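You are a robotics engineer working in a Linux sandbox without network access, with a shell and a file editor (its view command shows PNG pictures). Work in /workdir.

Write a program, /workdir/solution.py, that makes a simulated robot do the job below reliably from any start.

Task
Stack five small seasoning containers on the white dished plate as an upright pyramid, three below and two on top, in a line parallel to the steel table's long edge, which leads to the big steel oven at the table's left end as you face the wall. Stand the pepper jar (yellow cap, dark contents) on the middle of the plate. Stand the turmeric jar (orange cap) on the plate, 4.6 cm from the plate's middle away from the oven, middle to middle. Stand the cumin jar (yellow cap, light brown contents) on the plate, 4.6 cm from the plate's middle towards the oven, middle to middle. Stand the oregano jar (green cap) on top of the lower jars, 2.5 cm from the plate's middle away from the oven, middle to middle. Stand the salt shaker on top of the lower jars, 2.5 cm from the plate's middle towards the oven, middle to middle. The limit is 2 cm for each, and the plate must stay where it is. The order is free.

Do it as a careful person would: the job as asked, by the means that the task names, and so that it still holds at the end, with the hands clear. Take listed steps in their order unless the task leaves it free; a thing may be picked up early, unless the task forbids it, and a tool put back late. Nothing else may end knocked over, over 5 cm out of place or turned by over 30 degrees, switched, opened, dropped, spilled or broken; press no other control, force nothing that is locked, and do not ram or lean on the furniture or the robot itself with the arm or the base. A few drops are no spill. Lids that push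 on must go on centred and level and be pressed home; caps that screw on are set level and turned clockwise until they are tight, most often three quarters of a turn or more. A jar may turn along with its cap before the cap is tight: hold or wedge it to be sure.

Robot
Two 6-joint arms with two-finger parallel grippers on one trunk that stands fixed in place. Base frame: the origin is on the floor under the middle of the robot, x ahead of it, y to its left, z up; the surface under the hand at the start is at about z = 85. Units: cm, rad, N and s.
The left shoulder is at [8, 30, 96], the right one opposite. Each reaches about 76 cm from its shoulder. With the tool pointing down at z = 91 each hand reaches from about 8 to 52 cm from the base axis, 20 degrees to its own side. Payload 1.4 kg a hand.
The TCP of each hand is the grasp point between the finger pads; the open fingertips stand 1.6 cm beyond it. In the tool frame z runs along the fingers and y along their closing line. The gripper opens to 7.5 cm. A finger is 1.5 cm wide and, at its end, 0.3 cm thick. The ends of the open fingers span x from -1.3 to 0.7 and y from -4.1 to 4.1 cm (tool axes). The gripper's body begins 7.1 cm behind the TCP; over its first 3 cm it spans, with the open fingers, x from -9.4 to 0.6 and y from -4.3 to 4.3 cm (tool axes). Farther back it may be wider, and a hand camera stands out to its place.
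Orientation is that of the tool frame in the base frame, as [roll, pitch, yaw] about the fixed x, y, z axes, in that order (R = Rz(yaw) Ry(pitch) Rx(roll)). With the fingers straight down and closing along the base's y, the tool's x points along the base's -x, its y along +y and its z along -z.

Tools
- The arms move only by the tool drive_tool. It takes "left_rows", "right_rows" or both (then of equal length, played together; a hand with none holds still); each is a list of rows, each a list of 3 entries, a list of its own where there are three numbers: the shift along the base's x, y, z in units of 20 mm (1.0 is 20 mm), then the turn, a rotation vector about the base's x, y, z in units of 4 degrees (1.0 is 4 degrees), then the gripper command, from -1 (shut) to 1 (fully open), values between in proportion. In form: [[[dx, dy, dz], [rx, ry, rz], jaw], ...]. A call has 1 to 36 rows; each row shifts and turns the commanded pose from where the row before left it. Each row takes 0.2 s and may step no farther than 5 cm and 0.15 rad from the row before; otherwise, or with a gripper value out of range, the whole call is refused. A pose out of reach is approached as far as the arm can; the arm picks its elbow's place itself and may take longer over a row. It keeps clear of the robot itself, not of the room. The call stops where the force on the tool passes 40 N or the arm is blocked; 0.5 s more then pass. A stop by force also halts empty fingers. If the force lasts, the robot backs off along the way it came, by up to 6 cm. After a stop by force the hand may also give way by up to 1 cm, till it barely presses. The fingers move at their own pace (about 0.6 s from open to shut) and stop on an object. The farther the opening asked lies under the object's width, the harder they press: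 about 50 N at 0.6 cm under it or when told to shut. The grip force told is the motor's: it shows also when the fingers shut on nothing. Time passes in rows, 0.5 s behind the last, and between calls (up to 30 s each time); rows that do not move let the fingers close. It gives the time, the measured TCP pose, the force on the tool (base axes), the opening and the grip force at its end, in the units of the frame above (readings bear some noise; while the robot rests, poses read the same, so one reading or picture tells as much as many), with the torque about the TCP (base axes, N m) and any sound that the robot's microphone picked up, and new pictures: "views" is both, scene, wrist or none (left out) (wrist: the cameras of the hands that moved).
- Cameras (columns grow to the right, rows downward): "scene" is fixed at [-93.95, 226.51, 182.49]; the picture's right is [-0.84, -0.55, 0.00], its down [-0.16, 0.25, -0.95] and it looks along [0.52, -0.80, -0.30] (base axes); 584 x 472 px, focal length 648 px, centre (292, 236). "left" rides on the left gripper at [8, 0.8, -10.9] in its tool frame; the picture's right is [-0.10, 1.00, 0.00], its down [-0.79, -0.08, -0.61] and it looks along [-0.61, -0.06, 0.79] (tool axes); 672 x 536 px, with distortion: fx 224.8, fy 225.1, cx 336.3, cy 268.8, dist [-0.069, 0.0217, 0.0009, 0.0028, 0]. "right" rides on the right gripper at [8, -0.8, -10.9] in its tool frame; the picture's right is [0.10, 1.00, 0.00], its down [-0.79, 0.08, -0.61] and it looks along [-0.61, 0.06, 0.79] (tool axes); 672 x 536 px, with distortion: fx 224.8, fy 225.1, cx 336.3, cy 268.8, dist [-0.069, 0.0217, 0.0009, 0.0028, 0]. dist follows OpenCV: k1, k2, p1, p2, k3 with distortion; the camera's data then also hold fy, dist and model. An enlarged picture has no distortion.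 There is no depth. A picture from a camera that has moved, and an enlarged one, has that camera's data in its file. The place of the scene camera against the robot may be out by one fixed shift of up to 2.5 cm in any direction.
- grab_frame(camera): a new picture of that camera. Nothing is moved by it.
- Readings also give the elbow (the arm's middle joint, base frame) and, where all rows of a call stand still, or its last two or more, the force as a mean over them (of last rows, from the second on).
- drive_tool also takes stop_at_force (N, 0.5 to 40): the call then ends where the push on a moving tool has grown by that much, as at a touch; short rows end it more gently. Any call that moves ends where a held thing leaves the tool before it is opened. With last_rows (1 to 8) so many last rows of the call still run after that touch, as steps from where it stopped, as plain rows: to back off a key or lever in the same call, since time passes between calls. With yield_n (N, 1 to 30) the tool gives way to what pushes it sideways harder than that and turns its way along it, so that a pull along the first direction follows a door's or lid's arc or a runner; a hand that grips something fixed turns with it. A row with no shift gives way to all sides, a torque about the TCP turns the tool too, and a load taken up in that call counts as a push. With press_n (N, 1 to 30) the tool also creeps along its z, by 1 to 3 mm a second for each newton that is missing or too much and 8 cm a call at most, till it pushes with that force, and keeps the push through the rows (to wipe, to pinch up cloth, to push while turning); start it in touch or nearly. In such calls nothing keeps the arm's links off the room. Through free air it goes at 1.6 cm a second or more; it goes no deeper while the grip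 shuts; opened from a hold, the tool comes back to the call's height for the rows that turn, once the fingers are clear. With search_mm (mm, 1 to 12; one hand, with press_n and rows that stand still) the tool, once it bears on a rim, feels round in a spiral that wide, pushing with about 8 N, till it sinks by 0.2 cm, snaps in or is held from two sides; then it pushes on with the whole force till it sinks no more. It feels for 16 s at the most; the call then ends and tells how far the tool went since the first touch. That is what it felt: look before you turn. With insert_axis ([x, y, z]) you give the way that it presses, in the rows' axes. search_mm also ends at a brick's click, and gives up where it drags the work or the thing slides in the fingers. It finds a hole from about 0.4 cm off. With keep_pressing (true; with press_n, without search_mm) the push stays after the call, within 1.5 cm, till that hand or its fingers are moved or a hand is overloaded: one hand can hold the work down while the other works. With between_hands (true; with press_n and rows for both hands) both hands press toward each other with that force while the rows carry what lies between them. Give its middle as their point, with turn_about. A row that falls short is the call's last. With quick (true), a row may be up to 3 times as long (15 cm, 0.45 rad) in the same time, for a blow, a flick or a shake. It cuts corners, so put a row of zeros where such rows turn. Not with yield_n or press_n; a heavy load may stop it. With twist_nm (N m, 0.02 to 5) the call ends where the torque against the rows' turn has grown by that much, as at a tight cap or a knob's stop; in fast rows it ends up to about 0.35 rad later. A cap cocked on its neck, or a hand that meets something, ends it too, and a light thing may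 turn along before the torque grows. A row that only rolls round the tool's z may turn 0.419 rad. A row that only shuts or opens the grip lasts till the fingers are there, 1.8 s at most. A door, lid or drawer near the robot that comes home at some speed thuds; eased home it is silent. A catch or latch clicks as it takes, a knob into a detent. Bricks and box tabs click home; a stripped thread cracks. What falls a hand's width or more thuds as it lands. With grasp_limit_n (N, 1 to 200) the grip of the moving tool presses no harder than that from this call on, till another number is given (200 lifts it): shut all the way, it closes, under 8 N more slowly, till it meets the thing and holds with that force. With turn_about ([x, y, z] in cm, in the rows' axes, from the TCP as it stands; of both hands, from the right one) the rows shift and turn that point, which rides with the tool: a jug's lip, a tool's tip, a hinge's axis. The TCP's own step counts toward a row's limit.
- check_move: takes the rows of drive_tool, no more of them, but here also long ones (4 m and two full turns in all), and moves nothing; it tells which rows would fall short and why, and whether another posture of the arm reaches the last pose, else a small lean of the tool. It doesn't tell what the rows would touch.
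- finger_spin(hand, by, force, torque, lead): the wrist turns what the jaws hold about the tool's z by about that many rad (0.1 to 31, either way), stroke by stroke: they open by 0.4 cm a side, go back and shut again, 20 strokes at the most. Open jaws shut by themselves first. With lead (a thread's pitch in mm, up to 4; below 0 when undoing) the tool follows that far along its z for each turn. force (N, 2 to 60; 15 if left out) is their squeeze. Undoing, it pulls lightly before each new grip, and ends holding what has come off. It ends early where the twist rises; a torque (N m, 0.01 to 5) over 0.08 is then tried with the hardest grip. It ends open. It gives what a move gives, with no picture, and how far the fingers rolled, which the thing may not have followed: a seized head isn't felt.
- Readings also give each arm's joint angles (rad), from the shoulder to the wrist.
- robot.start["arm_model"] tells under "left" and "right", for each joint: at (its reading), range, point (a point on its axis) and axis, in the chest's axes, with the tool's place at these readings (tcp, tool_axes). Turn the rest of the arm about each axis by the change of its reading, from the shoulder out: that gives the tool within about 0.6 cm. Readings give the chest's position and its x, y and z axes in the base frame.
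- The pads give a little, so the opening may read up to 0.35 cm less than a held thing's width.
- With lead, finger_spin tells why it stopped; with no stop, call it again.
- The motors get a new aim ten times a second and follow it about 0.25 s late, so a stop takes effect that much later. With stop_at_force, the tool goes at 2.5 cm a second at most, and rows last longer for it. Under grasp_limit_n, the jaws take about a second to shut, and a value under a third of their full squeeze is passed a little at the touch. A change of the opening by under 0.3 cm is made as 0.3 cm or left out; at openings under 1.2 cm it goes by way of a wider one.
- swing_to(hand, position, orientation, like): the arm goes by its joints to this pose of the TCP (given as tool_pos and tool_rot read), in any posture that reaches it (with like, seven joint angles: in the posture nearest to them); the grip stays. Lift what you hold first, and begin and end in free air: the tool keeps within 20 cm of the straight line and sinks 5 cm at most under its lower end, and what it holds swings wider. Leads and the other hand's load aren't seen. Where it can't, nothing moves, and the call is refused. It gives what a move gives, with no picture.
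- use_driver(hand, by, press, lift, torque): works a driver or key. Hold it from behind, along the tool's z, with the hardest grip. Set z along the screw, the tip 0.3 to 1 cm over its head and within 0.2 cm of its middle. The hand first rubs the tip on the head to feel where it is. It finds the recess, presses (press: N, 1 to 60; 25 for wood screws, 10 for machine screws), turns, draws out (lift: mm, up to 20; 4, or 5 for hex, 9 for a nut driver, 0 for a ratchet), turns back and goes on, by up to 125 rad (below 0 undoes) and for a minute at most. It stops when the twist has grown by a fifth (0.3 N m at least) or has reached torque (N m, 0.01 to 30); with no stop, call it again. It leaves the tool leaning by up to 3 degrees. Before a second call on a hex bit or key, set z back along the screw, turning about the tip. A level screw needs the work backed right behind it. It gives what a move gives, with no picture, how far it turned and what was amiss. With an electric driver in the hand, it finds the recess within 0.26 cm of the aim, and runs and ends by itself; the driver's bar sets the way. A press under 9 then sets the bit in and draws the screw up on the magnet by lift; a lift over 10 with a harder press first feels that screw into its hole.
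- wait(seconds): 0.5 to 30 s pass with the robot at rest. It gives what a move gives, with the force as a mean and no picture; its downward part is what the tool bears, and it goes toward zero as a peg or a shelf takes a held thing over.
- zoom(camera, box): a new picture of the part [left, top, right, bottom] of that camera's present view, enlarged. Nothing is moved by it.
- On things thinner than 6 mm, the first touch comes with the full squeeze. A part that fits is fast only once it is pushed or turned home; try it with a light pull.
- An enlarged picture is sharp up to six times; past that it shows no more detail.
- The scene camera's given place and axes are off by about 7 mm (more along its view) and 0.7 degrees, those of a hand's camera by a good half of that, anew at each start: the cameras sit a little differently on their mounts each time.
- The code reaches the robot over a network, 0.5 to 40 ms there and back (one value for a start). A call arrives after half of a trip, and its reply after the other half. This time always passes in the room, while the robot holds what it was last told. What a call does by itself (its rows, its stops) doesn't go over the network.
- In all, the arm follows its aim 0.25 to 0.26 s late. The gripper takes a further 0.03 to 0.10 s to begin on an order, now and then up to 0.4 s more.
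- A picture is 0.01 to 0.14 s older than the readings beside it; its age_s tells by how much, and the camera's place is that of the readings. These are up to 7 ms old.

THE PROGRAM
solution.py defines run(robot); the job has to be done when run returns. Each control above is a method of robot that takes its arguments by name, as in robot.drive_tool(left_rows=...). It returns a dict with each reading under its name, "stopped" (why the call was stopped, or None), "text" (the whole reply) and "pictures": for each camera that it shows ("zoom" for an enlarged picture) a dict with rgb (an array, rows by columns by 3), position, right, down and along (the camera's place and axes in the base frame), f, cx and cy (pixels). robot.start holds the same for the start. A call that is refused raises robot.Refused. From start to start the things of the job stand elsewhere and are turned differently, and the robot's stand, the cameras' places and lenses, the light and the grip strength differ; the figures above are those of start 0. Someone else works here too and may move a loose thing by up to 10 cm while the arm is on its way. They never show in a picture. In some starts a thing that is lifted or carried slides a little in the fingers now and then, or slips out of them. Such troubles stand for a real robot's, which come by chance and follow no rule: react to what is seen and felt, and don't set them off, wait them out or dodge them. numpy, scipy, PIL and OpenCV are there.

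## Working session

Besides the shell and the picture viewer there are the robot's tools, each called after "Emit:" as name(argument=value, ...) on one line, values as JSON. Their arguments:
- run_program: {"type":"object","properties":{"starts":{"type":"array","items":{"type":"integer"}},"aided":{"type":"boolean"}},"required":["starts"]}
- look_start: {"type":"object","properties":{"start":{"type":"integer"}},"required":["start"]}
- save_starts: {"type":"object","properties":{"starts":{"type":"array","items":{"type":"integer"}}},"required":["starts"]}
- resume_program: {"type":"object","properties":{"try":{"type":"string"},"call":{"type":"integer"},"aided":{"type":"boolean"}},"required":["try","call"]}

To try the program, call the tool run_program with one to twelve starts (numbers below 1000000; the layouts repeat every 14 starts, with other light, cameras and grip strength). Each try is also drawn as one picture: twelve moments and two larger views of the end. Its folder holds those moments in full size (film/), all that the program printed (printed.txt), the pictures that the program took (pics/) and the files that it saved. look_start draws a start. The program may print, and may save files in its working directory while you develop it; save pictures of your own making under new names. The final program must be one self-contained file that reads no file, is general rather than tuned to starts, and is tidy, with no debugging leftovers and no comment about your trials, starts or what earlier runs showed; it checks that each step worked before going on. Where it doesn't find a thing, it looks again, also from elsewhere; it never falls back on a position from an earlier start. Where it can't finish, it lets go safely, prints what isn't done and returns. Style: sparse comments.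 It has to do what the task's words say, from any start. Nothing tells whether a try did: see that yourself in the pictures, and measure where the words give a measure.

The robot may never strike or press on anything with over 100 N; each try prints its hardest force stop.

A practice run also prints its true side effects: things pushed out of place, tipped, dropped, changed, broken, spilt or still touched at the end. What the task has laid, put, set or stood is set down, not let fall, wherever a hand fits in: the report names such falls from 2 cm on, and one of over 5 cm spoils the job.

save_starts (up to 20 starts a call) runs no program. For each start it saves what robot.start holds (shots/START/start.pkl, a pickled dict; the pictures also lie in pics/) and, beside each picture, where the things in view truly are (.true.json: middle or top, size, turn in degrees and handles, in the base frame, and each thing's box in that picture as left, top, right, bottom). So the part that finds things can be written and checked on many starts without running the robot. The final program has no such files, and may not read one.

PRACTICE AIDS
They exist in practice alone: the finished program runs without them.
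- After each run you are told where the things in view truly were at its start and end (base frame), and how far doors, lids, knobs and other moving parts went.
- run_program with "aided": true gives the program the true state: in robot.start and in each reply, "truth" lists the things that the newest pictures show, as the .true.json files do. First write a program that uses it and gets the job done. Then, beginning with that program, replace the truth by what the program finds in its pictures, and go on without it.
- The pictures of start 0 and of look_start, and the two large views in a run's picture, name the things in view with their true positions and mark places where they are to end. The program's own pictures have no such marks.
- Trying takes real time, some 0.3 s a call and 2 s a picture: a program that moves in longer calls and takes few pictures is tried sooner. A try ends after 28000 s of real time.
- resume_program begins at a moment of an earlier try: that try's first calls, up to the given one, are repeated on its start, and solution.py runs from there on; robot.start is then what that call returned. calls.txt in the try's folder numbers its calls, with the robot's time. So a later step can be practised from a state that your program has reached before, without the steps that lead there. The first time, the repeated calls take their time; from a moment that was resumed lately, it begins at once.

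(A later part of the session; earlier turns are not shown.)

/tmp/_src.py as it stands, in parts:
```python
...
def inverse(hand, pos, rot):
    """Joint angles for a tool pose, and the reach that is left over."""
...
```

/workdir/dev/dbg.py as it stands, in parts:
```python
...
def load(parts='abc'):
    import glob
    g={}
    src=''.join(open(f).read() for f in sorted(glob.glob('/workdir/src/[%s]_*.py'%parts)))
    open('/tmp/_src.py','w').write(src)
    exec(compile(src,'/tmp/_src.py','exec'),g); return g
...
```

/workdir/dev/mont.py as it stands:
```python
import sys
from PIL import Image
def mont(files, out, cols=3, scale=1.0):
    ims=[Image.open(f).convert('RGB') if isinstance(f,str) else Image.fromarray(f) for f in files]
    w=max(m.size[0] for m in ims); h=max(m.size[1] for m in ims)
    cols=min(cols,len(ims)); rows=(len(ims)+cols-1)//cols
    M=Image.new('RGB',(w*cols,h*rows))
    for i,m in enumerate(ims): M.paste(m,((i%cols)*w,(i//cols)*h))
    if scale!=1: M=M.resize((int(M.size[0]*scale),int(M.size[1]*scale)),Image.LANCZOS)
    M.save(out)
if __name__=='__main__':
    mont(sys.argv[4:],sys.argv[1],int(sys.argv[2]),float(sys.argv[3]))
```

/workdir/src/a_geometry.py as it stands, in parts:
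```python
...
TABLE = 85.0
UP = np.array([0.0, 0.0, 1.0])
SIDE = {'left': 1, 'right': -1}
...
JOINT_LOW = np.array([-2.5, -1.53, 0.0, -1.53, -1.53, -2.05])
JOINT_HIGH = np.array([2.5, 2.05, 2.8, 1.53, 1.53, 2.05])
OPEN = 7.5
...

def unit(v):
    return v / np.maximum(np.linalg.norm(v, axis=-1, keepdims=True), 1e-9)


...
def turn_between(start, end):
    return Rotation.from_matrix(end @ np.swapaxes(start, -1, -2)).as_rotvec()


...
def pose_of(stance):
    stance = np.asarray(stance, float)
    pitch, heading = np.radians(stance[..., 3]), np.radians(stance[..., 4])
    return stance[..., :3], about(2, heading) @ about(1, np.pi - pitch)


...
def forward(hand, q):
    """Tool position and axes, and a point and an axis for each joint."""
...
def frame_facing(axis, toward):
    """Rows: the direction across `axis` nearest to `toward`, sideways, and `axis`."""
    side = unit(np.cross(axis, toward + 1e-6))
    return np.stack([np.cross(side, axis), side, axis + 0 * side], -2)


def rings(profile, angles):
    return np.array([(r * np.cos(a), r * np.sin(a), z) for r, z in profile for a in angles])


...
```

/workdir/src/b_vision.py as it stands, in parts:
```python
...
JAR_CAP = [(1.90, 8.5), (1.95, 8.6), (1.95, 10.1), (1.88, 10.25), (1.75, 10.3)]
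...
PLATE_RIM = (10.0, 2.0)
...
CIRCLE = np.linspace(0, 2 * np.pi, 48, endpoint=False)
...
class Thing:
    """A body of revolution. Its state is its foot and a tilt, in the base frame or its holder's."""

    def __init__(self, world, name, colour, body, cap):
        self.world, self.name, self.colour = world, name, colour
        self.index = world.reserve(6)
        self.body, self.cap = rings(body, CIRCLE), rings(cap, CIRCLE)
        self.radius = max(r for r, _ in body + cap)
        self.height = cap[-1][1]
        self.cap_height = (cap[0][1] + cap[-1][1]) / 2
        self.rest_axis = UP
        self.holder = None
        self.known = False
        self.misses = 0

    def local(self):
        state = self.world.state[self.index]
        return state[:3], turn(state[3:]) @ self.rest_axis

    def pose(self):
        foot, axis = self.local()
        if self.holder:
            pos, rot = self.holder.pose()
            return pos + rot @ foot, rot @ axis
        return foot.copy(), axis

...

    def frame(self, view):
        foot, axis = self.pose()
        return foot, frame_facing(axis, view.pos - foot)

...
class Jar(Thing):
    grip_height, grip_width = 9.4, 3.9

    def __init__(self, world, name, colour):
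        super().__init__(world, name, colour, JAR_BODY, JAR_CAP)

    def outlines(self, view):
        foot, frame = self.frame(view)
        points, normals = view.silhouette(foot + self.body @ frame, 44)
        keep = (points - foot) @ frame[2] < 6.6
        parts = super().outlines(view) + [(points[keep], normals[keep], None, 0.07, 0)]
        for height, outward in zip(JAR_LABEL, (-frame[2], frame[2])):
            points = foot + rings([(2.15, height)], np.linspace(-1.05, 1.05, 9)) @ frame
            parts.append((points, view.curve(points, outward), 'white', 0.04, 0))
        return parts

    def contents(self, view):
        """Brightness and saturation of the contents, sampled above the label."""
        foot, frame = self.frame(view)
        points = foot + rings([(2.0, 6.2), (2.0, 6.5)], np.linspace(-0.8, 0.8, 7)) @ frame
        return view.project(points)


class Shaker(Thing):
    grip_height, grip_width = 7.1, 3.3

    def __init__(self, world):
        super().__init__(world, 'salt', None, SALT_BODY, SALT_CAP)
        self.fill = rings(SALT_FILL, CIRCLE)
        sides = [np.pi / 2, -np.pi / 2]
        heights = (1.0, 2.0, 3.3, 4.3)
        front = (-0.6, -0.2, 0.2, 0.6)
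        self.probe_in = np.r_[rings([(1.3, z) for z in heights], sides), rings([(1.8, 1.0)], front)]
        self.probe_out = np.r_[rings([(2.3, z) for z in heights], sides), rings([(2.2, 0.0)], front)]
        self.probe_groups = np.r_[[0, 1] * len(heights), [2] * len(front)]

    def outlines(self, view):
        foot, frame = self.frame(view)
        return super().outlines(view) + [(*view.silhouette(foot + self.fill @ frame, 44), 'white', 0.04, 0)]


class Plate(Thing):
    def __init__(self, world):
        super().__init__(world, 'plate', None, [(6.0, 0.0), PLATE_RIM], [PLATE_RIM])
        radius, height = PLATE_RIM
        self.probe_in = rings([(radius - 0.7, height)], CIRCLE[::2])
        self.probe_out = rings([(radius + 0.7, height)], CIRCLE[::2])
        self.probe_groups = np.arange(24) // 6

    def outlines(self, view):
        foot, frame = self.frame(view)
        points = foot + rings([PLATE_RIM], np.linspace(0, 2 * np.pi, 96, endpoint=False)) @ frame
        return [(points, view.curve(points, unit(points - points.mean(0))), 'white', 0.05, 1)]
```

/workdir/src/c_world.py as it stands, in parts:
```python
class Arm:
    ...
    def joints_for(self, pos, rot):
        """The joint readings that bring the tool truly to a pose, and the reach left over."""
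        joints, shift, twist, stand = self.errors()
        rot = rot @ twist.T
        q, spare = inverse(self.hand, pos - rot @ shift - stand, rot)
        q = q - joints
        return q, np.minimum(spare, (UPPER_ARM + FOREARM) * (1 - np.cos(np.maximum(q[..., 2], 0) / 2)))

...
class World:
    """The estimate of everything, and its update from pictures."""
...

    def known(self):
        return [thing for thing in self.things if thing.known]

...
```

View /workdir/start0/pics/000_scene.png

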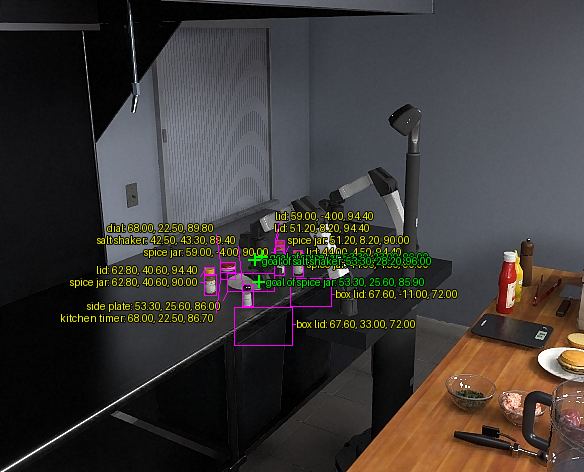

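View /tmp/a6.png

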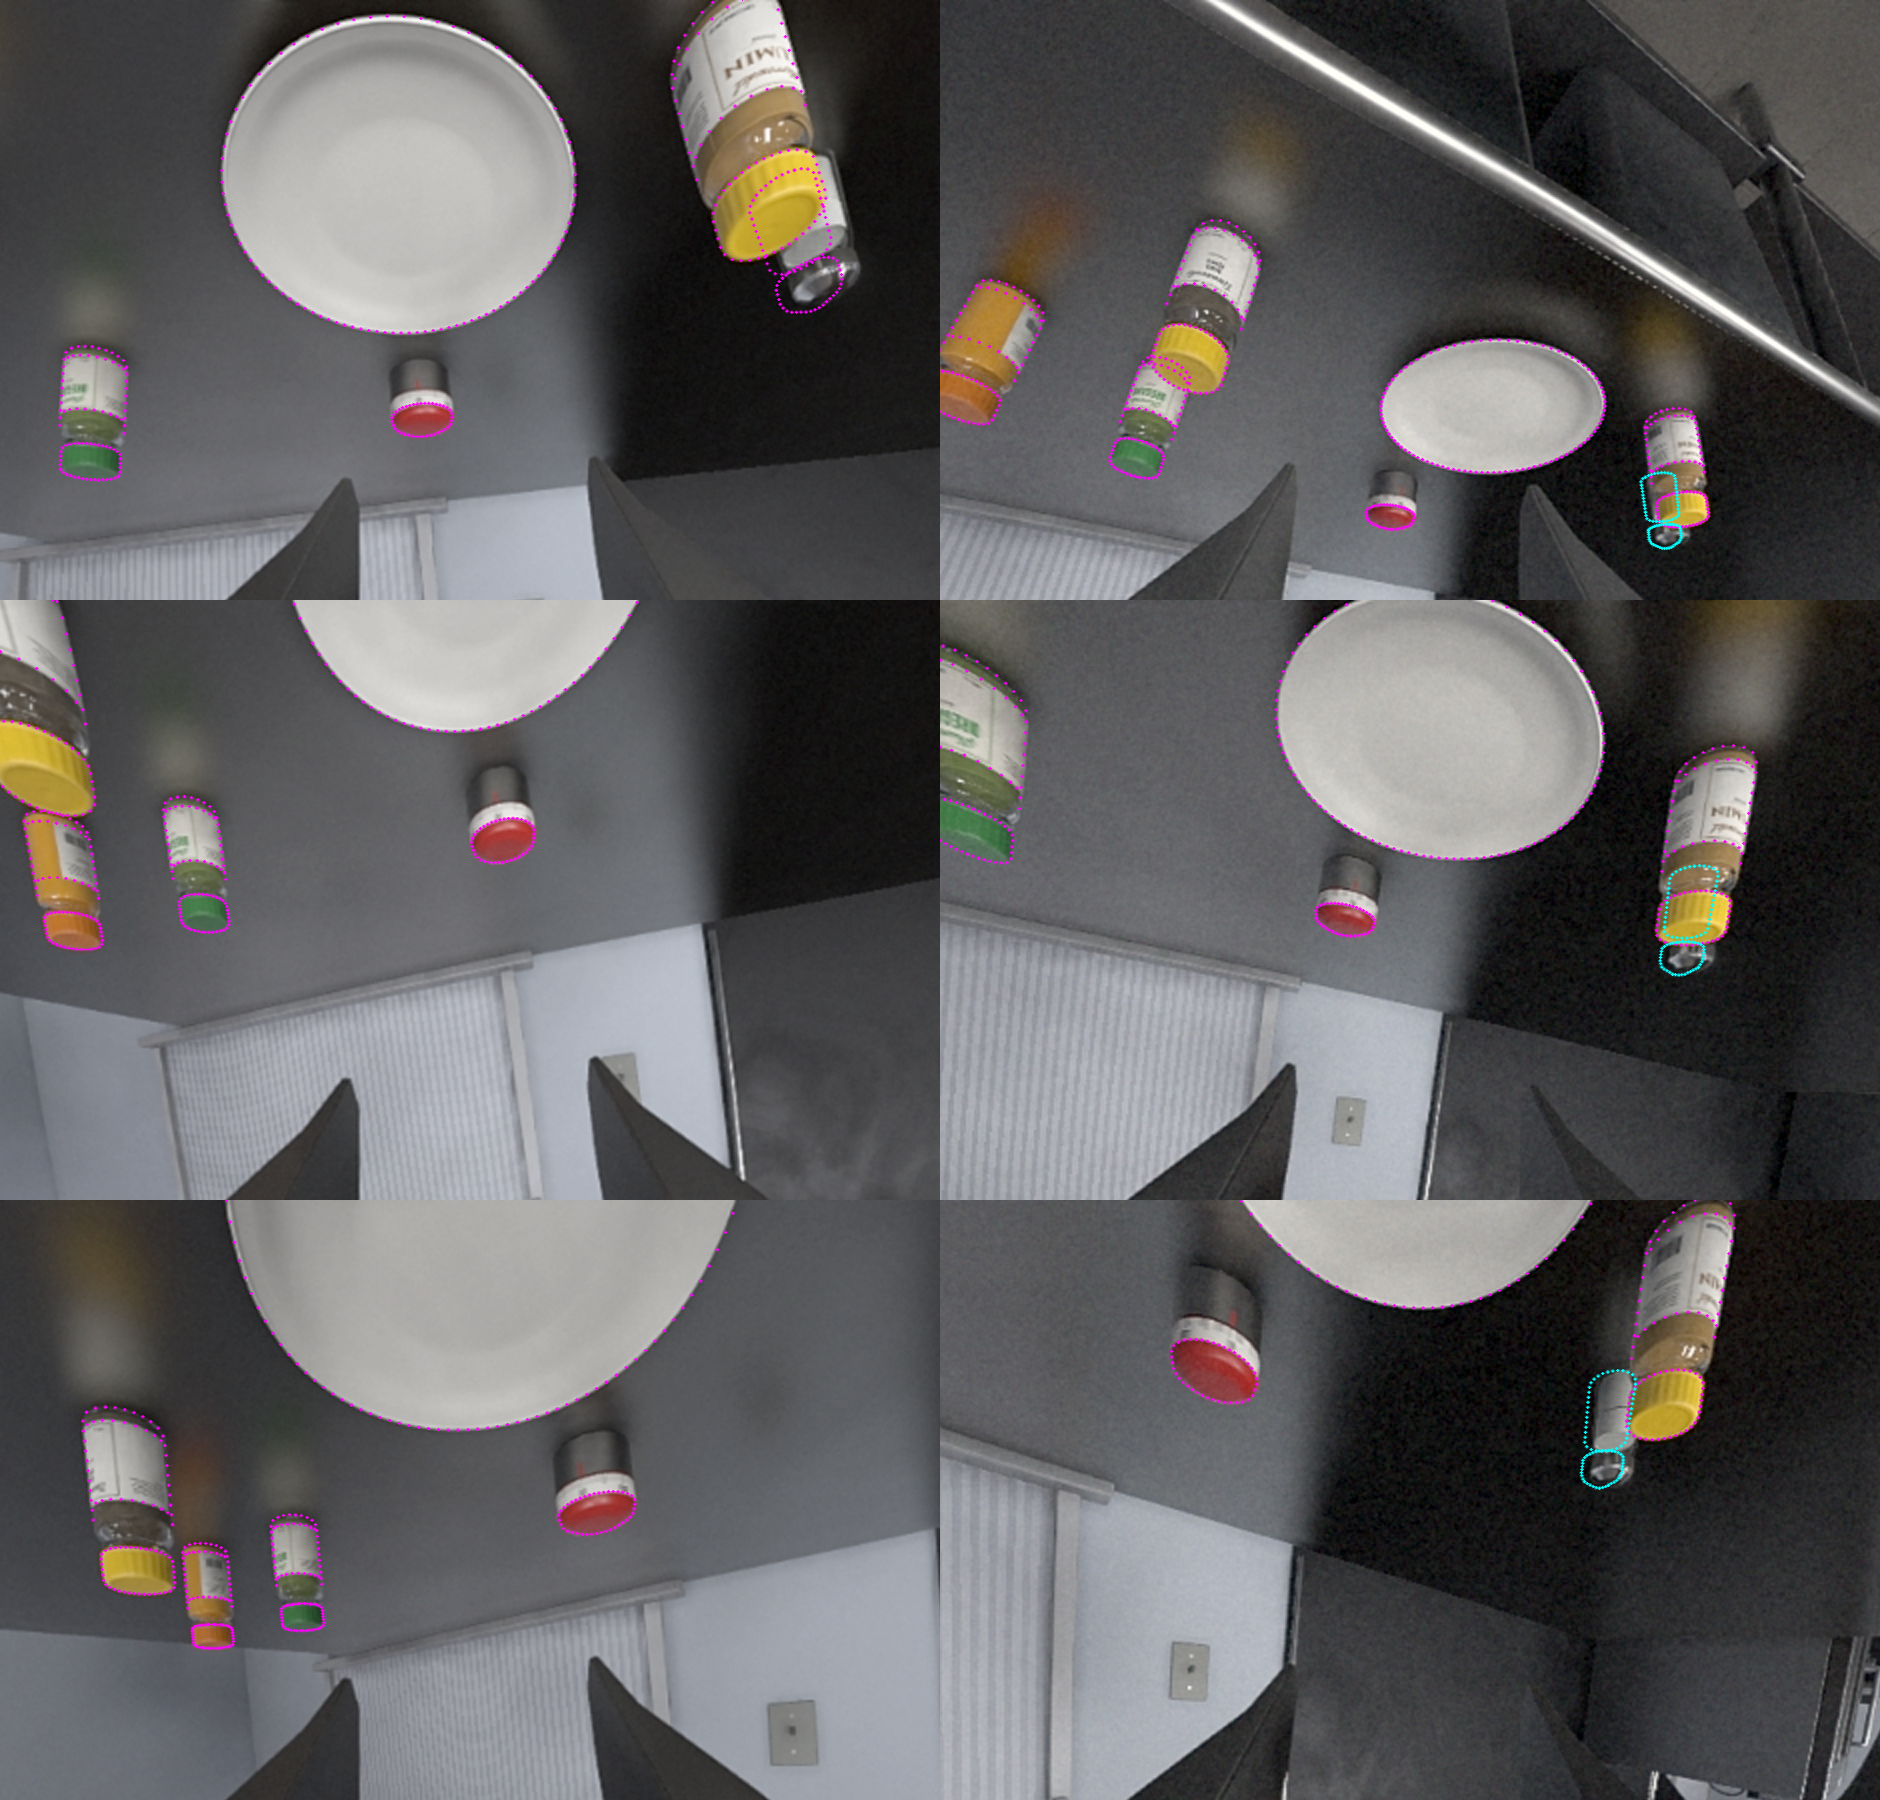

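```bash
cd /workdir && df -h . | tail -1 && cat src/a_geometry.py > solution.py && cat >> solution.py <<'E'

import pickle
def run(robot):
    rng = np.random.default_rng(0)
    log = []
    last = robot.start
    def read(h): return np.array(last[h+'_tool_pos']), Rotation.from_euler('xyz', last[h+'_tool_rot']).as_matrix()
    cmd = {h: read(h) for h in SIDE}
    def go(targets, n, tag):
        nonlocal last
        rows = {}
        for h, (p, R) in targets.items():
            p0, R0 = cmd[h]
            w = turn_between(R0, R)
            n = max(n, int(np.ceil(max(np.linalg.norm(p-p0)/2.5, np.linalg.norm(w)/0.09))))
        for h, (p, R) in targets.items():
            p0, R0 = cmd[h]
            w = turn_between(R0, R)
            rows[h+'_rows'] = [[list((p-p0)/n/2), list(np.degrees(w)/n/4), 1.0]]*n
            cmd[h] = (p, R)
        last = robot.drive_tool(**rows)
        log.append(dict(tag=tag, n=n, cmd=dict(cmd), reply={k: v for k, v in last.items() if k != 'pictures'}))
    go({h: (cmd[h][0]+[0, 0, 11], cmd[h][1]) for h in SIDE}, 5, 'up')
    go({h: pose_of([36, 32*s, 112, 35, -15*s]) for h, s in SIDE.items()}, 5, 'far')
    for base in ([50, 20, 106, 50, -40], [62, 18, 106, 65, -15], [45, 35, 105, 40, 0]):
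        st = {h: np.array(base)*[1, s, 1, 1, s] for h, s in SIDE.items()}
        go({h: pose_of(st[h]) for h in SIDE}, 5, 'far')
        for k in range(3):
            go({h: cmd[h] for h in SIDE}, 1, 'still')
        for k in range(24):
            size = [0.15, 0.4, 1.0, 2.0][k % 4]
            for h, s in SIDE.items():
                st[h] = st[h] + 0.3*size/2*(np.array(base)*[1, s, 1, 1, s]-st[h]) + size*rng.normal(size=5)*[.6, .6, .6, 1, 1]
            go({h: pose_of(st[h]) for h in SIDE}, 1+k % 3, 'small')
        for d in (-1, 1):
            for k in range(8):
                for h in SIDE: st[h] = st[h] + [0, 0, 0.15*d, 0, 0]
                go({h: pose_of(st[h]) for h in SIDE}, 1, 'z')
    pickle.dump(log, open('log.pkl', 'wb'))
E
```

```text
/dev/vda        252G  1.9G   80G   3% /
```

Emit:
run_program(starts=[10], aided=true)

```text
start 10: the program ran to its end; ended at 124 s after 134 calls; force stops 0; side effects: none; picture: runs/006_start10/film.png
truly, at the start (base frame, cm): spice jar middle [53.8, -34.6, 90.0], turned 179.0 degrees; side plate middle [59.7, -8.5, 86.0], turned -90.0 degrees; spice jar middle [66.5, -49.4, 90.0], turned 90.0 degrees; spice jar middle [69.3, 5.2, 90.0], turned 91.0 degrees; spice jar middle [76.9, -28.3, 90.0], turned 24.0 degrees; steel table top top [66.6, 45.0, 85.0], turned -90.0 degrees; salt shaker middle [47.6, 10.0, 89.4], turned 97.0 degrees; lid middle [53.8, -34.6, 94.4], turned 179.0 degrees; lid middle [69.3, 5.2, 94.4], turned 91.0 degrees; lid middle [66.5, -49.4, 94.4], turned 90.0 degrees; box lid middle [77.6, 33.0, 72.0], turned -90.0 degrees
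truly, at the end (base frame, cm): spice jar middle [53.8, -34.6, 90.0], turned 179.0 degrees; side plate middle [59.7, -8.5, 86.0], turned -90.0 degrees; spice jar middle [66.5, -49.4, 90.0], turned 90.0 degrees; spice jar middle [69.3, 5.2, 90.0], turned 91.0 degrees; spice jar middle [76.9, -28.3, 90.0], turned 24.0 degrees; steel table top top [66.6, 45.0, 85.0], turned -90.0 degrees; salt shaker middle [47.6, 10.0, 89.4], turned 97.0 degrees; lid middle [53.8, -34.6, 94.4], turned 179.0 degrees; lid middle [66.5, -49.4, 94.4], turned 90.0 degrees; lid middle [76.9, -28.3, 94.4], turned 24.0 degrees; lid middle [69.3, 5.2, 94.4], turned 91.0 degrees; dial middle [78.0, -12.9, 89.8], turned to 0.0 degrees (shut 0.0, open 355.0); kitchen timer middle [78.0, -12.9, 86.7], turned -90.0 degrees
truly, parts that move: dial turns from 0 (shut) to 355 (open) degrees: 0 at the start, 0 to 0 on the way, 0 at the end
```

```bash
cd /workdir && cat > dev/t12.py <<'E'
import sys; sys.path.insert(0,'/workdir/dev')
from dbg import *
L=pickle.load(open('runs/006_start10/log.pkl','rb'))
for h in SIDE:
    C=np.array([inverse(h,*e['cmd'][h])[0] for e in L]); 
    Q=np.array([inverse(h,np.array(e['reply'][h+'_tool_pos']),Rotation.from_euler('xyz',e['reply'][h+'_tool_rot']).as_matrix())[0] for e in L])
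    dC=np.degrees(np.diff(C,axis=0,prepend=C[:1])); E=np.degrees(Q-C); dQ=np.degrees(np.diff(Q,axis=0,prepend=Q[:1]))
    if h=='left':
        for i in list(range(0,20))+list(range(29,50)):
            print(L[i]['tag'][:4].ljust(5),L[i]['n'],dC[i],E[i],np.array(L[i]['reply'][h+'_tool_pos'])-L[i]['cmd'][h][0], np.array(L[i]['reply'][h+'_ft_force']))
    for seg in (slice(2,46),slice(46,90),slice(90,134)):
        print(h,'max',E[seg].max(0),'min',E[seg].min(0))
        print('   moving+',np.array([np.mean(E[seg][dQ[seg][:,j]>0.1,j]) for j in range(6)]),'moving-',np.array([np.mean(E[seg][dQ[seg][:,j]<-0.1,j]) for j in range(6)]), np.array([np.std(E[seg][dQ[seg][:,j]<-0.1,j]) for j in range(6)]))
E
python dev/t12.py
```

```text
up    5 [0. 0. 0. 0. 0. 0.] [ 0.07  0.41  0.38 -0.27  0.   -0.  ] [ 0.    0.04 -0.38] [-2.4 -0.7 -2.2]
far   13 [  8.25 -32.59  11.88 -12.02 -13.08  19.28] [-0.17  0.53 -0.14  0.45  0.41 -0.1 ] [-0.01  0.02 -0.27] [-0.2 -0.6 -2.2]
far   8 [-13.99  17.34   4.21 -33.34 -12.48   4.24] [ 0.56 -0.3   0.2   0.88 -0.08  0.12] [-0.31  0.45 -0.11] [-7.5  0.5 -3.8]
stil  1 [0. 0. 0. 0. 0. 0.] [ 0.54 -0.27  0.2   0.8   0.02  0.01] [-0.28  0.45 -0.12] [-3.4  0.1 -2. ]
stil  1 [0. 0. 0. 0. 0. 0.] [ 0.54 -0.27  0.2   0.8   0.02  0.01] [-0.28  0.45 -0.12] [-3.4  0.3 -1.5]
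stil  1 [0. 0. 0. 0. 0. 0.] [ 0.54 -0.27  0.2   0.8   0.02  0.01] [-0.28  0.45 -0.12] [-4.  -0.4 -3. ]
smal  1 [ 0.    0.06 -0.2   0.15 -0.07  0.06] [ 0.44 -0.35  0.4   0.68  0.07 -0.03] [-0.32  0.39 -0.17] [-4.2  1.4 -2.4]
smal  2 [ 0.09 -0.27  1.5  -0.94 -0.37  0.5 ] [ 0.28 -0.19 -0.31  0.23  0.32 -0.18] [0.05 0.29 0.27] [1.7 0.4 2.4]
smal  3 [ 1.14 -0.83  1.91 -1.4  -0.25 -0.04] [-0.18  0.6  -0.27  0.43  0.4  -0.05] [ 0.04 -0.04 -0.39] [ 5.7 -1.1  2.6]
smal  1 [-0.8  -3.28  4.25 -2.37  0.39 -1.32] [ 0.34  0.68 -0.82  0.9  -0.13  0.62] [ 0.13  0.25 -0.14] [6.  0.5 3.2]
smal  2 [ 0.21 -0.23 -0.02  0.23 -0.17  0.11] [ 0.21  0.8  -0.73  0.63 -0.06  0.53] [ 0.19  0.16 -0.23] [4.5 0.1 2.2]
smal  3 [-0.32  0.46 -0.5  -0.07 -0.25  0.11] [ 0.31  0.39 -0.3   0.4   0.09  0.22] [ 0.09  0.27 -0.19] [-1.8  0.  -0.9]
smal  1 [-1.42  0.59 -3.58  3.16  1.52 -1.01] [ 0.3  -0.13  0.59 -0.67 -0.6   0.28] [ 0.04  0.08 -0.11] [-2.5  1.  -1.8]
smal  2 [ 0.54  1.36 -4.66  3.9   2.66 -1.66] [-0.15 -0.47  0.72 -0.69 -0.52  0.44] [-0.1  -0.22  0.06] [-3.1  1.5 -1.7]
smal  3 [-0.06  0.26 -0.23  0.19 -0.1   0.22] [-0.05 -0.77  0.98 -0.92 -0.3   0.14] [-0.13 -0.1   0.14] [-2.2  0.2 -1.7]
smal  1 [ 0.55  0.06  0.19  0.19 -0.39  0.61] [-0.21 -0.42  0.42 -0.07  0.07  0.17] [-0.19 -0.11  0.04] [-2.  -0.9 -1.5]
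smal  2 [ 0.58  1.42 -1.52  1.09  0.17  0.54] [-0.28 -0.68  1.06 -0.87  0.09 -0.23] [-0.16 -0.19 -0.01] [-4.3 -0.6 -2.3]
smal  3 [-0.29 -2.25  4.11 -3.02 -0.01 -0.78] [-0.05  0.81 -0.36  0.49  0.1   0.11] [ 0.08 -0.01 -0.46] [ 3.4 -0.6  1.3]
smal  1 [ 0.09  0.38 -0.54  0.41 -0.07  0.23] [-0.09  0.43  0.2   0.05  0.18 -0.12] [ 0.   -0.03 -0.47] [ 2.1 -1.   0.4]
smal  2 [ 0.16 -0.8   1.13 -0.81 -0.5   0.08] [-0.27  0.82 -0.62  0.57  0.5  -0.21] [ 0.12 -0.09 -0.35] [ 4.2 -0.4  3.5]
smal  3 [-0.68 -1.15  0.07 -1.5  -2.47  0.09] [ 0.19  0.47 -0.1   0.52  0.55  0.05] [ 0.07  0.29 -0.44] [3.9 0.2 0.9]
z     1 [ 0.   -0.05  0.4  -0.35  0.    0.  ] [ 0.2   0.45 -0.28  0.46  0.55  0.01] [ 0.13  0.28 -0.28] [3.8 0.5 2.1]
z     1 [ 0.   -0.05  0.39 -0.35  0.    0.  ] [ 0.21  0.45 -0.27  0.33  0.52  0.04] [ 0.17  0.28 -0.25] [2.3 1.1 1.3]
z     1 [ 0.   -0.04  0.39 -0.35  0.    0.  ] [ 0.13  0.42 -0.27  0.44  0.63  0.02] [ 0.12  0.25 -0.27] [2.9 0.7 1. ]
z     1 [ 0.   -0.04  0.39 -0.35  0.    0.  ] [ 0.2   0.44 -0.13  0.37  0.41  0.11] [ 0.1   0.25 -0.35] [ 4.7 -0.2  2.8]
z     1 [ 0.   -0.04  0.39 -0.35  0.    0.  ] [ 0.16  0.52 -0.43  0.53  0.55  0.06] [ 0.15  0.25 -0.25] [4.5 0.1 1.9]
z     1 [ 0.   -0.04  0.38 -0.35  0.    0.  ] [ 0.1   0.47 -0.24  0.43  0.48  0.03] [ 0.1   0.19 -0.31] [4.4 0.6 1.5]
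z     1 [ 0.   -0.04  0.38 -0.34  0.    0.  ] [ 0.06  0.57 -0.55  0.67  0.55  0.1 ] [ 0.13  0.18 -0.24] [ 2.6 -0.6  2.2]
z     1 [ 0.   -0.03  0.38 -0.34  0.    0.  ] [ 0.09  0.52 -0.44  0.5   0.49  0.07] [ 0.14  0.18 -0.23] [4.5 0.3 2.3]
z     1 [ 0.    0.03 -0.38  0.34  0.    0.  ] [ 0.04  0.44 -0.05  0.15  0.59  0.02] [ 0.13  0.17 -0.36] [2.1 0.1 1.2]
z     1 [ 0.    0.04 -0.38  0.34  0.    0.  ] [ 0.06  0.43  0.31 -0.19  0.57  0.03] [ 0.14  0.18 -0.51] [ 0.   0.6 -1. ]
z     1 [ 0.    0.04 -0.38  0.35  0.    0.  ] [ 0.06  0.39  0.66 -0.51  0.57  0.03] [ 0.14  0.18 -0.65] [-0.9  0.6 -2.9]
z     1 [ 0.    0.04 -0.39  0.35  0.    0.  ] [ 0.06  0.4   0.54 -0.39  0.57  0.03] [ 0.14  0.18 -0.6 ] [ 0.1  0.5 -1.6]
z     1 [ 0.    0.04 -0.39  0.35  0.    0.  ] [ 0.07  0.3   0.68 -0.58  0.59  0.02] [ 0.15  0.19 -0.58] [-1.8 -0.3 -3.7]
z     1 [ 0.    0.04 -0.39  0.35  0.    0.  ] [ 0.03  0.24  0.98 -0.76  0.62 -0.05] [ 0.11  0.17 -0.7 ] [-0.3 -0.2 -2.8]
z     1 [ 0.    0.05 -0.39  0.35  0.    0.  ] [ 0.07  0.17  1.02 -0.71  0.58 -0.02] [ 0.08  0.2  -0.68] [-0.1  0.4 -1.8]
z     1 [ 0.    0.05 -0.4   0.35  0.    0.  ] [ 0.14  0.26  0.75 -0.4   0.43  0.18] [ 0.08  0.22 -0.63] [ 0.3  0.5 -2.2]
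far   7 [ -1.37  18.89  -9.78 -25.42  22.2  -19.24] [ 0.1  -0.38  0.26  0.61 -0.2   0.11] [-0.27  0.1  -0.05] [-5.9  2.1 -2.2]
stil  1 [0. 0. 0. 0. 0. 0.] [ 0.1  -0.38  0.26  0.61 -0.2   0.11] [-0.27  0.1  -0.05] [-4.   2.4 -0.7]
stil  1 [0. 0. 0. 0. 0. 0.] [ 0.1  -0.38  0.26  0.61 -0.2   0.11] [-0.27  0.1  -0.05] [-4.9  1.8 -0.6]
stil  1 [0. 0. 0. 0. 0. 0.] [ 0.1  -0.38  0.26  0.61 -0.2   0.11] [-0.27  0.1  -0.05] [-4.5  0.7 -0.8]
left max [0.56 0.82 1.06 0.9  0.65 0.62] min [-0.54 -0.77 -0.82 -0.92 -0.6  -0.47]
   moving+ [-0.31 -0.35 -0.29 -0.58 -0.04 -0.12] moving- [0.26 0.53 0.66 0.47 0.25 0.22] [0.16 0.34 0.22 0.21 0.27 0.2 ]
left max [0.36 1.42 0.77 0.88 0.31 0.44] min [-0.39 -0.7  -1.05 -0.87 -0.71 -0.29]
   moving+ [-0.19 -0.52 -0.47 -0.34 -0.29 -0.07] moving- [0.16 0.82 0.34 0.4  0.11 0.29] [0.1  0.28 0.3  0.29 0.17 0.11]
left max [0.31 0.91 1.17 0.6  0.54 0.53] min [-0.53 -0.8  -0.75 -1.29 -0.77 -0.6 ]
   moving+ [-0.33 -0.4  -0.19 -0.59 -0.32 -0.28] moving- [0.16 0.59 0.65 0.19 0.18 0.17] [0.1  0.14 0.26 0.31 0.26 0.09]
right max [0.44 0.79 1.59 0.7  0.4  0.78] min [-0.18 -0.78 -0.61 -1.38 -0.92 -0.5 ]
   moving+ [-0.08 -0.42 -0.19 -0.49 -0.55 -0.17] moving- [0.3  0.43 0.53 0.18 0.2  0.4 ] [0.08 0.23 0.3  0.45 0.13 0.2 ]
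right max [0.4  0.82 1.93 0.59 0.36 0.45] min [-0.07 -1.06 -0.46 -1.66 -0.6  -0.51]
   moving+ [ 0.08 -0.72  0.44 -1.19 -0.21 -0.3 ] moving- [ 0.27  0.56  1.24 -0.18  0.1   0.28] [0.07 0.07 0.48 0.4  0.18 0.01]
right max [0.61 0.6  1.23 0.54 0.19 0.86] min [-0.01 -0.95 -0.35 -1.06 -0.81 -0.14]
   moving+ [ 0.2  -0.73  0.07 -0.6  -0.36  0.11] moving- [ 0.37  0.22  0.93  0.15 -0.13  0.47] [0.12 0.24 0.15 0.35 0.22 0.18]
```

```bash
cd /workdir && cat > src/d_planner.py <<'E'


PITCHES = np.arange(35.0, 77.0, 4.0)
HEADINGS = np.arange(-90.0, 91.0, 6.0)
HOVER = TABLE + 17.5


def hand_balls(side, width):
    """Balls that cover the gripper: tool x, y, z, radius, and the room that each should have."""
    z = np.array([1.7, 1.1, 0.5, -0.2, -1.0, -1.8, -2.6, -3.5, -4.5, -5.6])
    half = np.interp(z, [-5.6, -4.2, -2.3, -1.25, 0.2, 1.8], [2.3, 1.9, 1.1, 0.7, 0.47, 0.25]) / 2
    back = np.interp(z, [-5.6, -3.0, 1.7], [-7.5, -4.5, -0.45])
    room = np.interp(z, [-5.6, 0.0], [1.2, 0.5])
    balls = [np.c_[(0.75 - half) * (1 - k) + (back + half) * k, finger * (width / 2 + half), z, half, room]
             for finger in (-1, 1) for k in (0, 0.5, 1)]
    balls.append([(x, y, -8.4, 1.9, 1.5) for x in (-0.9, -4.4, -7.9) for y in (-2.8, 0, 2.8)])
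    balls.append([(x, 0, -12.2, 1.0, 1.5) for x in (0, 2, 4, 6)] + [(8.7, 0.8 * side, -11.8, 2.0, 1.2)])
    balls.append([(-4.3, 0, z, 3.5, 1.5) for z in (-12.0, -16.7)])
    return np.concatenate(balls)


def link_balls(hand, q):
    elbow, knuckle, wrist = forward(hand, q)[2][2:5]
    centres = [(knuckle + wrist) / 2] + [knuckle + k * (elbow - knuckle) for k in (0, 0.25, 0.5, 0.75, 1)]
    return np.stack(centres, -2), np.tile([4.0, 1.5], (len(centres), 1))


def load_balls(thing):
    foot, axis = thing.local()
    frame = frame_facing(axis, np.array([0.0, 1.0, 0.0]))
    radius = thing.radius
    rim = rings([(radius - 0.3, 0.3)], CIRCLE[::4])
    core = np.outer(np.linspace(radius, thing.height - radius + 0.5, 5), UP)
    sizes = np.r_[[0.3] * len(rim), [radius] * len(core)]
    return np.c_[foot + np.r_[rim, core] @ frame, sizes, np.ones(len(sizes))]


def shifted(stance, up=0.0, back=0.0, along_y=0.0):
    stance = np.array(stance, float)
    heading = np.radians(stance[..., 4])
    stance[..., 0] -= back * np.cos(heading)
    stance[..., 1] += along_y - back * np.sin(heading)
    stance[..., 2] += up
    return stance


def gripping(thing, foot, pitch, heading):
    """The stance that holds an upright thing by its cap."""
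    x, y, z = foot + UP * thing.grip_height
    return shifted(np.stack(np.broadcast_arrays(x, y, z, pitch, heading), -1), back=0.3)


def hovering(stance):
    return shifted(stance, up=np.maximum(HOVER - stance[..., 2], 5.0), back=6.0)


def effort(start, end):
    """Length of a move in cm, with turns counted in."""
    return max(np.linalg.norm(end[:3] - start[:3]), np.linalg.norm(end[3:] - start[3:]) / 1.6)


class Planner:
    def __init__(self, world):
        self.world = world

    def posts(self, arm, skip=(), floor=TABLE):
        """Upright cylinders (x, y, radius, bottom, top) that cover what an arm must keep off."""
        posts = [(50.0, 0.0, 500.0, 0.0, floor), (0.0, 0.0, 16.0, 0.0, 150.0)]
        for thing in self.world.known():
            if not thing.holder and thing not in skip:
                posts += thing.posts()
        if arm:
            other = self.world.other(arm)
            pos, rot = other.pose()
            balls = hand_balls(other.side, OPEN)[[0, 30, 64, 73, 75]]
            for x, y, z in np.r_[pos + balls[:, :3] @ rot.T, link_balls(other.hand, other.joints_for(pos, rot)[0])[0]]:
                posts.append((x, y, 7.5, z - 7.5, z + 7.5))
        return np.array(posts)

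    @staticmethod
    def ease(arm, stances):
        """How far stances are from the arm's limits: 1 is comfortable, 0 is at the limit."""
        q, spare = arm.joints_for(*pose_of(stances))
        margin = np.minimum(q - JOINT_LOW, JOINT_HIGH - q)
        return np.minimum((spare - 0.3) / 2.5, (margin[..., [0, 1, 3, 4, 5]].min(-1) - 0.03) / 0.25)

    @staticmethod
    def room(arm, stances, width, posts, load=None, least=0.0):
        """For each stance, the smallest ratio of a gap to the gap wanted there."""
        pos, rot = pose_of(stances)
        balls = hand_balls(arm.side, width)
        if load:
            balls = np.r_[balls, load_balls(load)]
        links, link_sizes = link_balls(arm.hand, arm.joints_for(pos, rot)[0])
        centres = np.concatenate([pos[:, None] + balls[:, :3] @ rot.transpose(0, 2, 1), links], 1)
        radius, wanted = np.r_[balls[:, 3:], link_sizes].T
        gaps = np.full(centres.shape[:2], np.inf)
        for x, y, post_radius, bottom, top in posts:
            out = np.hypot(centres[..., 0] - x, centres[..., 1] - y) - post_radius
            over = np.maximum(centres[..., 2] - top, bottom - centres[..., 2])
            gaps = np.minimum(gaps, np.where((out > 0) & (over > 0), np.hypot(out, over), np.maximum(out, over)))
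        return ((gaps - radius) / np.maximum(wanted, least)).min(1)

    def rate(self, arm, thing, foot, width):
        """For each pitch and heading, how safely the open hand comes to or leaves a thing standing there."""
        stances = gripping(thing, foot, *np.meshgrid(PITCHES, HEADINGS, indexing='ij')).reshape(-1, 5)
        above, hover = shifted(stances, up=3.5), hovering(stances)
        ease = np.min([self.ease(arm, stage) for stage in (stances, above, hover)], 0)
        rating, fit = np.full(len(stances), -9.0), ease > 0
        if fit.any():
            posts = self.posts(arm, [thing])
            room = np.min([self.room(arm, stage[fit], width, posts) for stage in (stances, above, (above + hover) / 2)], 0)
            rating[fit] = np.minimum(room, 1 + 0.2 * np.minimum(room - 1, 2)) + 0.5 * (np.minimum(ease[fit], 1) - 1)
        return rating.reshape(len(PITCHES), len(HEADINGS))

    def transfer(self, thing, goal):
        """The best way to bring a thing to a goal: rating, arm, pitch, heading to pick, heading to place."""
        options = []
        for arm in self.world.arms:
            ratings = [self.rate(arm, thing, thing.foot, thing.grip_width + 2.4),
                       self.rate(arm, thing, goal, thing.grip_width + 0.9)]
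            pick, place = ratings[0][:, :, None], ratings[1][:, None, :]
            worst = np.minimum(pick, place)
            score = worst + 0.3 * (pick + place) - 0.001 * abs(HEADINGS[:, None] - HEADINGS) \
                - 0.0003 * (PITCHES[:, None, None] - 50) ** 2
            i, j, k = np.unravel_index(score.argmax(), score.shape)
            options.append((score[i, j, k], worst[i, j, k], arm, PITCHES[i], HEADINGS[j], HEADINGS[k]))
        return max(options, key=lambda option: option[0])[1:]

    def widest(self, arm, stance, thing, extras):
        """The widest opening that keeps the fingers off the neighbours."""
        posts = self.posts(arm, [thing])
        stances = np.array([stance, shifted(stance, up=1.5)])
        fitting = [extra for extra in extras if self.room(arm, stances, thing.grip_width + extra, posts).min() > 0.5 + 0.2 * extra]
        return min(thing.grip_width + max(fitting, default=min(extras)), OPEN)

    def route(self, arm, end, load=None):
        """Stances that lead the hand clear to `end`; a load is kept low, an empty hand above all jars."""
        start = arm.stance()
        posts = self.posts(arm, floor=TABLE if load else TABLE + JAR_CAP[-1][1])
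        width = arm.width if load else OPEN
        ends = np.array([start, end])
        needed = min(1.0, 0.9 * self.room(arm, ends, width, posts, load, 1.8).min())
        easy = min(0.1, self.ease(arm, ends).min() - 0.05)
        across = np.r_[unit(np.cross(UP, end[:3] - start[:3])), 0, 0]
        paths = []
        for rise, out, back, bend in itertools.product((0, 4, 9, 14, 21), (0, 7), (0, 5, 10), (0, -7, 7, -14, 14, -22, 22)):
            level = min(start[2], end[2]) + rise
            first = shifted(start, up=max(level - start[2], 0), back=out)
            last = shifted(end, up=max(level - end[2], 0), back=back)
            if load:
                turns = [first, shifted(last, up=max(level, first[2]) - last[2]), last]
            else:
                turns = [first, last]
            turns.insert(1, (turns[0] + turns[1]) / 2 + bend * across)
            path = np.array([start, *turns, end])
            lengths = np.array([effort(*leg) for leg in zip(path, path[1:])])
            heights = (path[1:, 2] + path[:-1, 2]) / 2 - path[:, 2].min()
            paths.append((lengths @ (1 + 0.12 * heights * bool(load)), lengths, path, bend))
        best = None
        for _, lengths, path, bend in sorted(paths, key=lambda entry: entry[0]):
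            way = np.r_[0, np.cumsum(lengths)]
            at = np.union1d(np.arange(0, way[-1], 1.5), way)
            stances = np.transpose([np.interp(at, way, column) for column in path.T])
            if self.ease(arm, stances).min() < easy:
                continue
            room = self.room(arm, stances, width, posts, load, 1.8).min()
            if not best or room > best[0]:
                best = room, path[1:] if bend else np.delete(path[1:], 1, 0)
            if room >= needed:
                break
        if not best or best[0] < min(needed, 0.4):
            raise Trouble(f'no clear way for the {arm.hand} arm')
        return best[1]
E
python - <<'E'
import re
p='/workdir/src/a_geometry.py'; s=open(p).read()
s=s.replace('''

def unit(v):''','''

class Trouble(Exception):
    """A step did not work."""


def unit(v):''',1)
open(p,'w').write(s)
p='/workdir/src/b_vision.py'; s=open(p).read()
s=s.replace('''        self.rest_axis = UP
''','''        self.profile = np.array(body + cap)
        self.rest_axis = UP
''',1)
s=s.replace('''    def frame(self, view):
''','''    def posts(self):
        """Upright cylinders (x, y, radius, bottom, top) that cover it."""
        foot, axis = self.pose()
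        if axis[2] > 0.95:
            return [(*(foot + axis * height)[:2], radius, 0.0, foot[2] + height) for radius, height in self.tiers]
        centres = foot + np.outer(np.linspace(1.0, self.height - 1.0, 6), axis)
        return [(x, y, self.radius, 0.0, z + self.radius) for x, y, z in centres]

    def frame(self, view):
''',1)
s=s.replace('''        self.profile = np.array(body + cap)
''','',1)
s=s.replace('''    """A body of revolution. Its state is its foot and a tilt, in the base frame or its holder's."""
''','''    """A body of revolution. Its state is its foot and a tilt, in the base frame or its holder's."""
    tiers = [(3.2, 6.2)]
''',1)
s=s.replace('''    grip_height, grip_width = 9.4, 3.9
''','''    grip_height, grip_width = 9.4, 3.9
    tiers = [(2.15, 8.0), (1.95, 10.3)]
''',1)
s=s.replace('''    grip_height, grip_width = 7.1, 3.3
''','''    grip_height, grip_width = 7.4, 3.3
    tiers = [(2.1, 5.5), (1.65, 8.1), (0.9, 8.8)]
''',1)
s=s.replace('''class Plate(Thing):
''','''class Plate(Thing):
    tiers = [PLATE_RIM]

''',1)
open(p,'w').write(s)
p='/workdir/src/c_world.py'; s=open(p).read()
s=s.replace('''    def known(self):
''','''    def other(self, arm):
        return self.arms[arm is self.arms[0]]

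    def known(self):
''',1)
open(p,'w').write(s)
E
cat > dev/t13.py <<'E'
import sys; sys.path.insert(0,'/workdir/dev')
from dbg import *
for s in range(14):
    st=pickle.load(open(f'shots/{s}/start.pkl','rb')); W=World(st); P=Planner(W)
    T={}
    for k in (s,s+14,s+28):
        try:
            for c in ['scene','left','right']:
                for t in json.load(open(f'/workdir/shots/{k}/pics/000_{c}.true.json'))['things']:
                    if 'centre' in t: T[(t['name'],tuple(t['centre']))]=t
        except FileNotFoundError: pass
    print(s,[(t['name'][:7],t['centre'][:2]) for t in T.values() if t['name'] in('spice jar','salt shaker','side plate','kitchen timer')])
E
python dev/t13.py
```

```text
0 [('spice j', [44.0, 4.5]), ('side pl', [53.3, 25.6]), ('spice j', [59.0, -4.0]), ('spice j', [62.8, 40.6]), ('spice j', [51.2, 8.2]), ('salt sh', [42.5, 43.3]), ('kitchen', [68.0, 22.5])]
1 [('spice j', [42.6, -8.6]), ('side pl', [58.7, 16.8]), ('spice j', [48.5, -26.8]), ('spice j', [70.3, 41.2]), ('spice j', [50.4, -4.8]), ('salt sh', [46.2, 30.7]), ('kitchen', [73.0, 13.1])]
2 [('spice j', [49.6, -10.8]), ('side pl', [50.2, 7.3]), ('spice j', [55.7, -22.3]), ('spice j', [59.4, 22.1]), ('spice j', [69.9, -2.0]), ('salt sh', [60.0, 31.7]), ('kitchen', [73.0, 8.6])]
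3 [('spice j', [50.9, -10.1]), ('side pl', [53.5, 10.0]), ('spice j', [51.2, -29.1]), ('spice j', [62.5, 24.9]), ('spice j', [62.1, -15.5]), ('salt sh', [59.2, 33.6])]
4 [('spice j', [50.1, -23.4]), ('side pl', [66.5, 3.7]), ('spice j', [61.0, -23.0]), ('spice j', [65.0, 21.5]), ('spice j', [70.1, -18.1]), ('salt sh', [67.7, 30.3])]
5 [('spice j', [56.1, -17.0]), ('side pl', [57.5, 3.0]), ('spice j', [57.5, -23.0]), ('spice j', [65.3, 28.3]), ('spice j', [74.9, -11.1]), ('salt sh', [59.3, 26.9])]
6 [('spice j', [51.4, -22.4]), ('side pl', [56.6, 1.5]), ('spice j', [64.0, -38.2]), ('spice j', [49.9, 17.5]), ('spice j', [67.3, -26.9]), ('salt sh', [57.2, 26.5])]
7 [('spice j', [41.6, -14.7]), ('side pl', [44.7, 13.6]), ('spice j', [53.5, -9.0]), ('spice j', [63.6, 29.4]), ('spice j', [63.3, 6.9]), ('salt sh', [46.7, 38.6]), ('kitchen', [68.0, 16.2])]
8 [('spice j', [43.6, -38.0]), ('side pl', [51.2, -17.3]), ('spice j', [53.8, -42.3]), ('spice j', [53.5, 8.2]), ('spice j', [66.5, -31.4]), ('salt sh', [47.8, 1.4])]
9 [('spice j', [54.0, -8.8]), ('side pl', [59.1, 7.8]), ('spice j', [63.3, -29.7]), ('spice j', [61.3, 30.2]), ('spice j', [66.5, -16.7]), ('salt sh', [48.4, 35.4])]
10 [('spice j', [53.8, -34.6]), ('side pl', [59.7, -8.5]), ('spice j', [66.5, -49.4]), ('spice j', [69.3, 5.2]), ('spice j', [76.9, -28.3]), ('salt sh', [47.6, 10.0])]
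11 [('spice j', [57.7, -31.8]), ('side pl', [51.8, -15.6]), ('spice j', [65.2, -38.5]), ('spice j', [60.0, 3.1]), ('spice j', [67.4, -28.6]), ('salt sh', [43.2, 9.2]), ('kitchen', [73.0, -17.7])]
12 [('spice j', [47.0, 2.5]), ('side pl', [56.0, 25.0]), ('spice j', [53.0, 1.6]), ('spice j', [61.0, 47.6]), ('spice j', [70.0, 11.7]), ('salt sh', [46.1, 52.0]), ('kitchen', [73.0, 29.6])]
13 [('spice j', [55.4, -4.8]), ('side pl', [50.1, 13.5]), ('spice j', [65.3, -15.5]), ('spice j', [62.0, 35.9]), ('spice j', [63.6, -22.3]), ('salt sh', [47.3, 31.9]), ('kitchen', [76.3, 10.0])]
```

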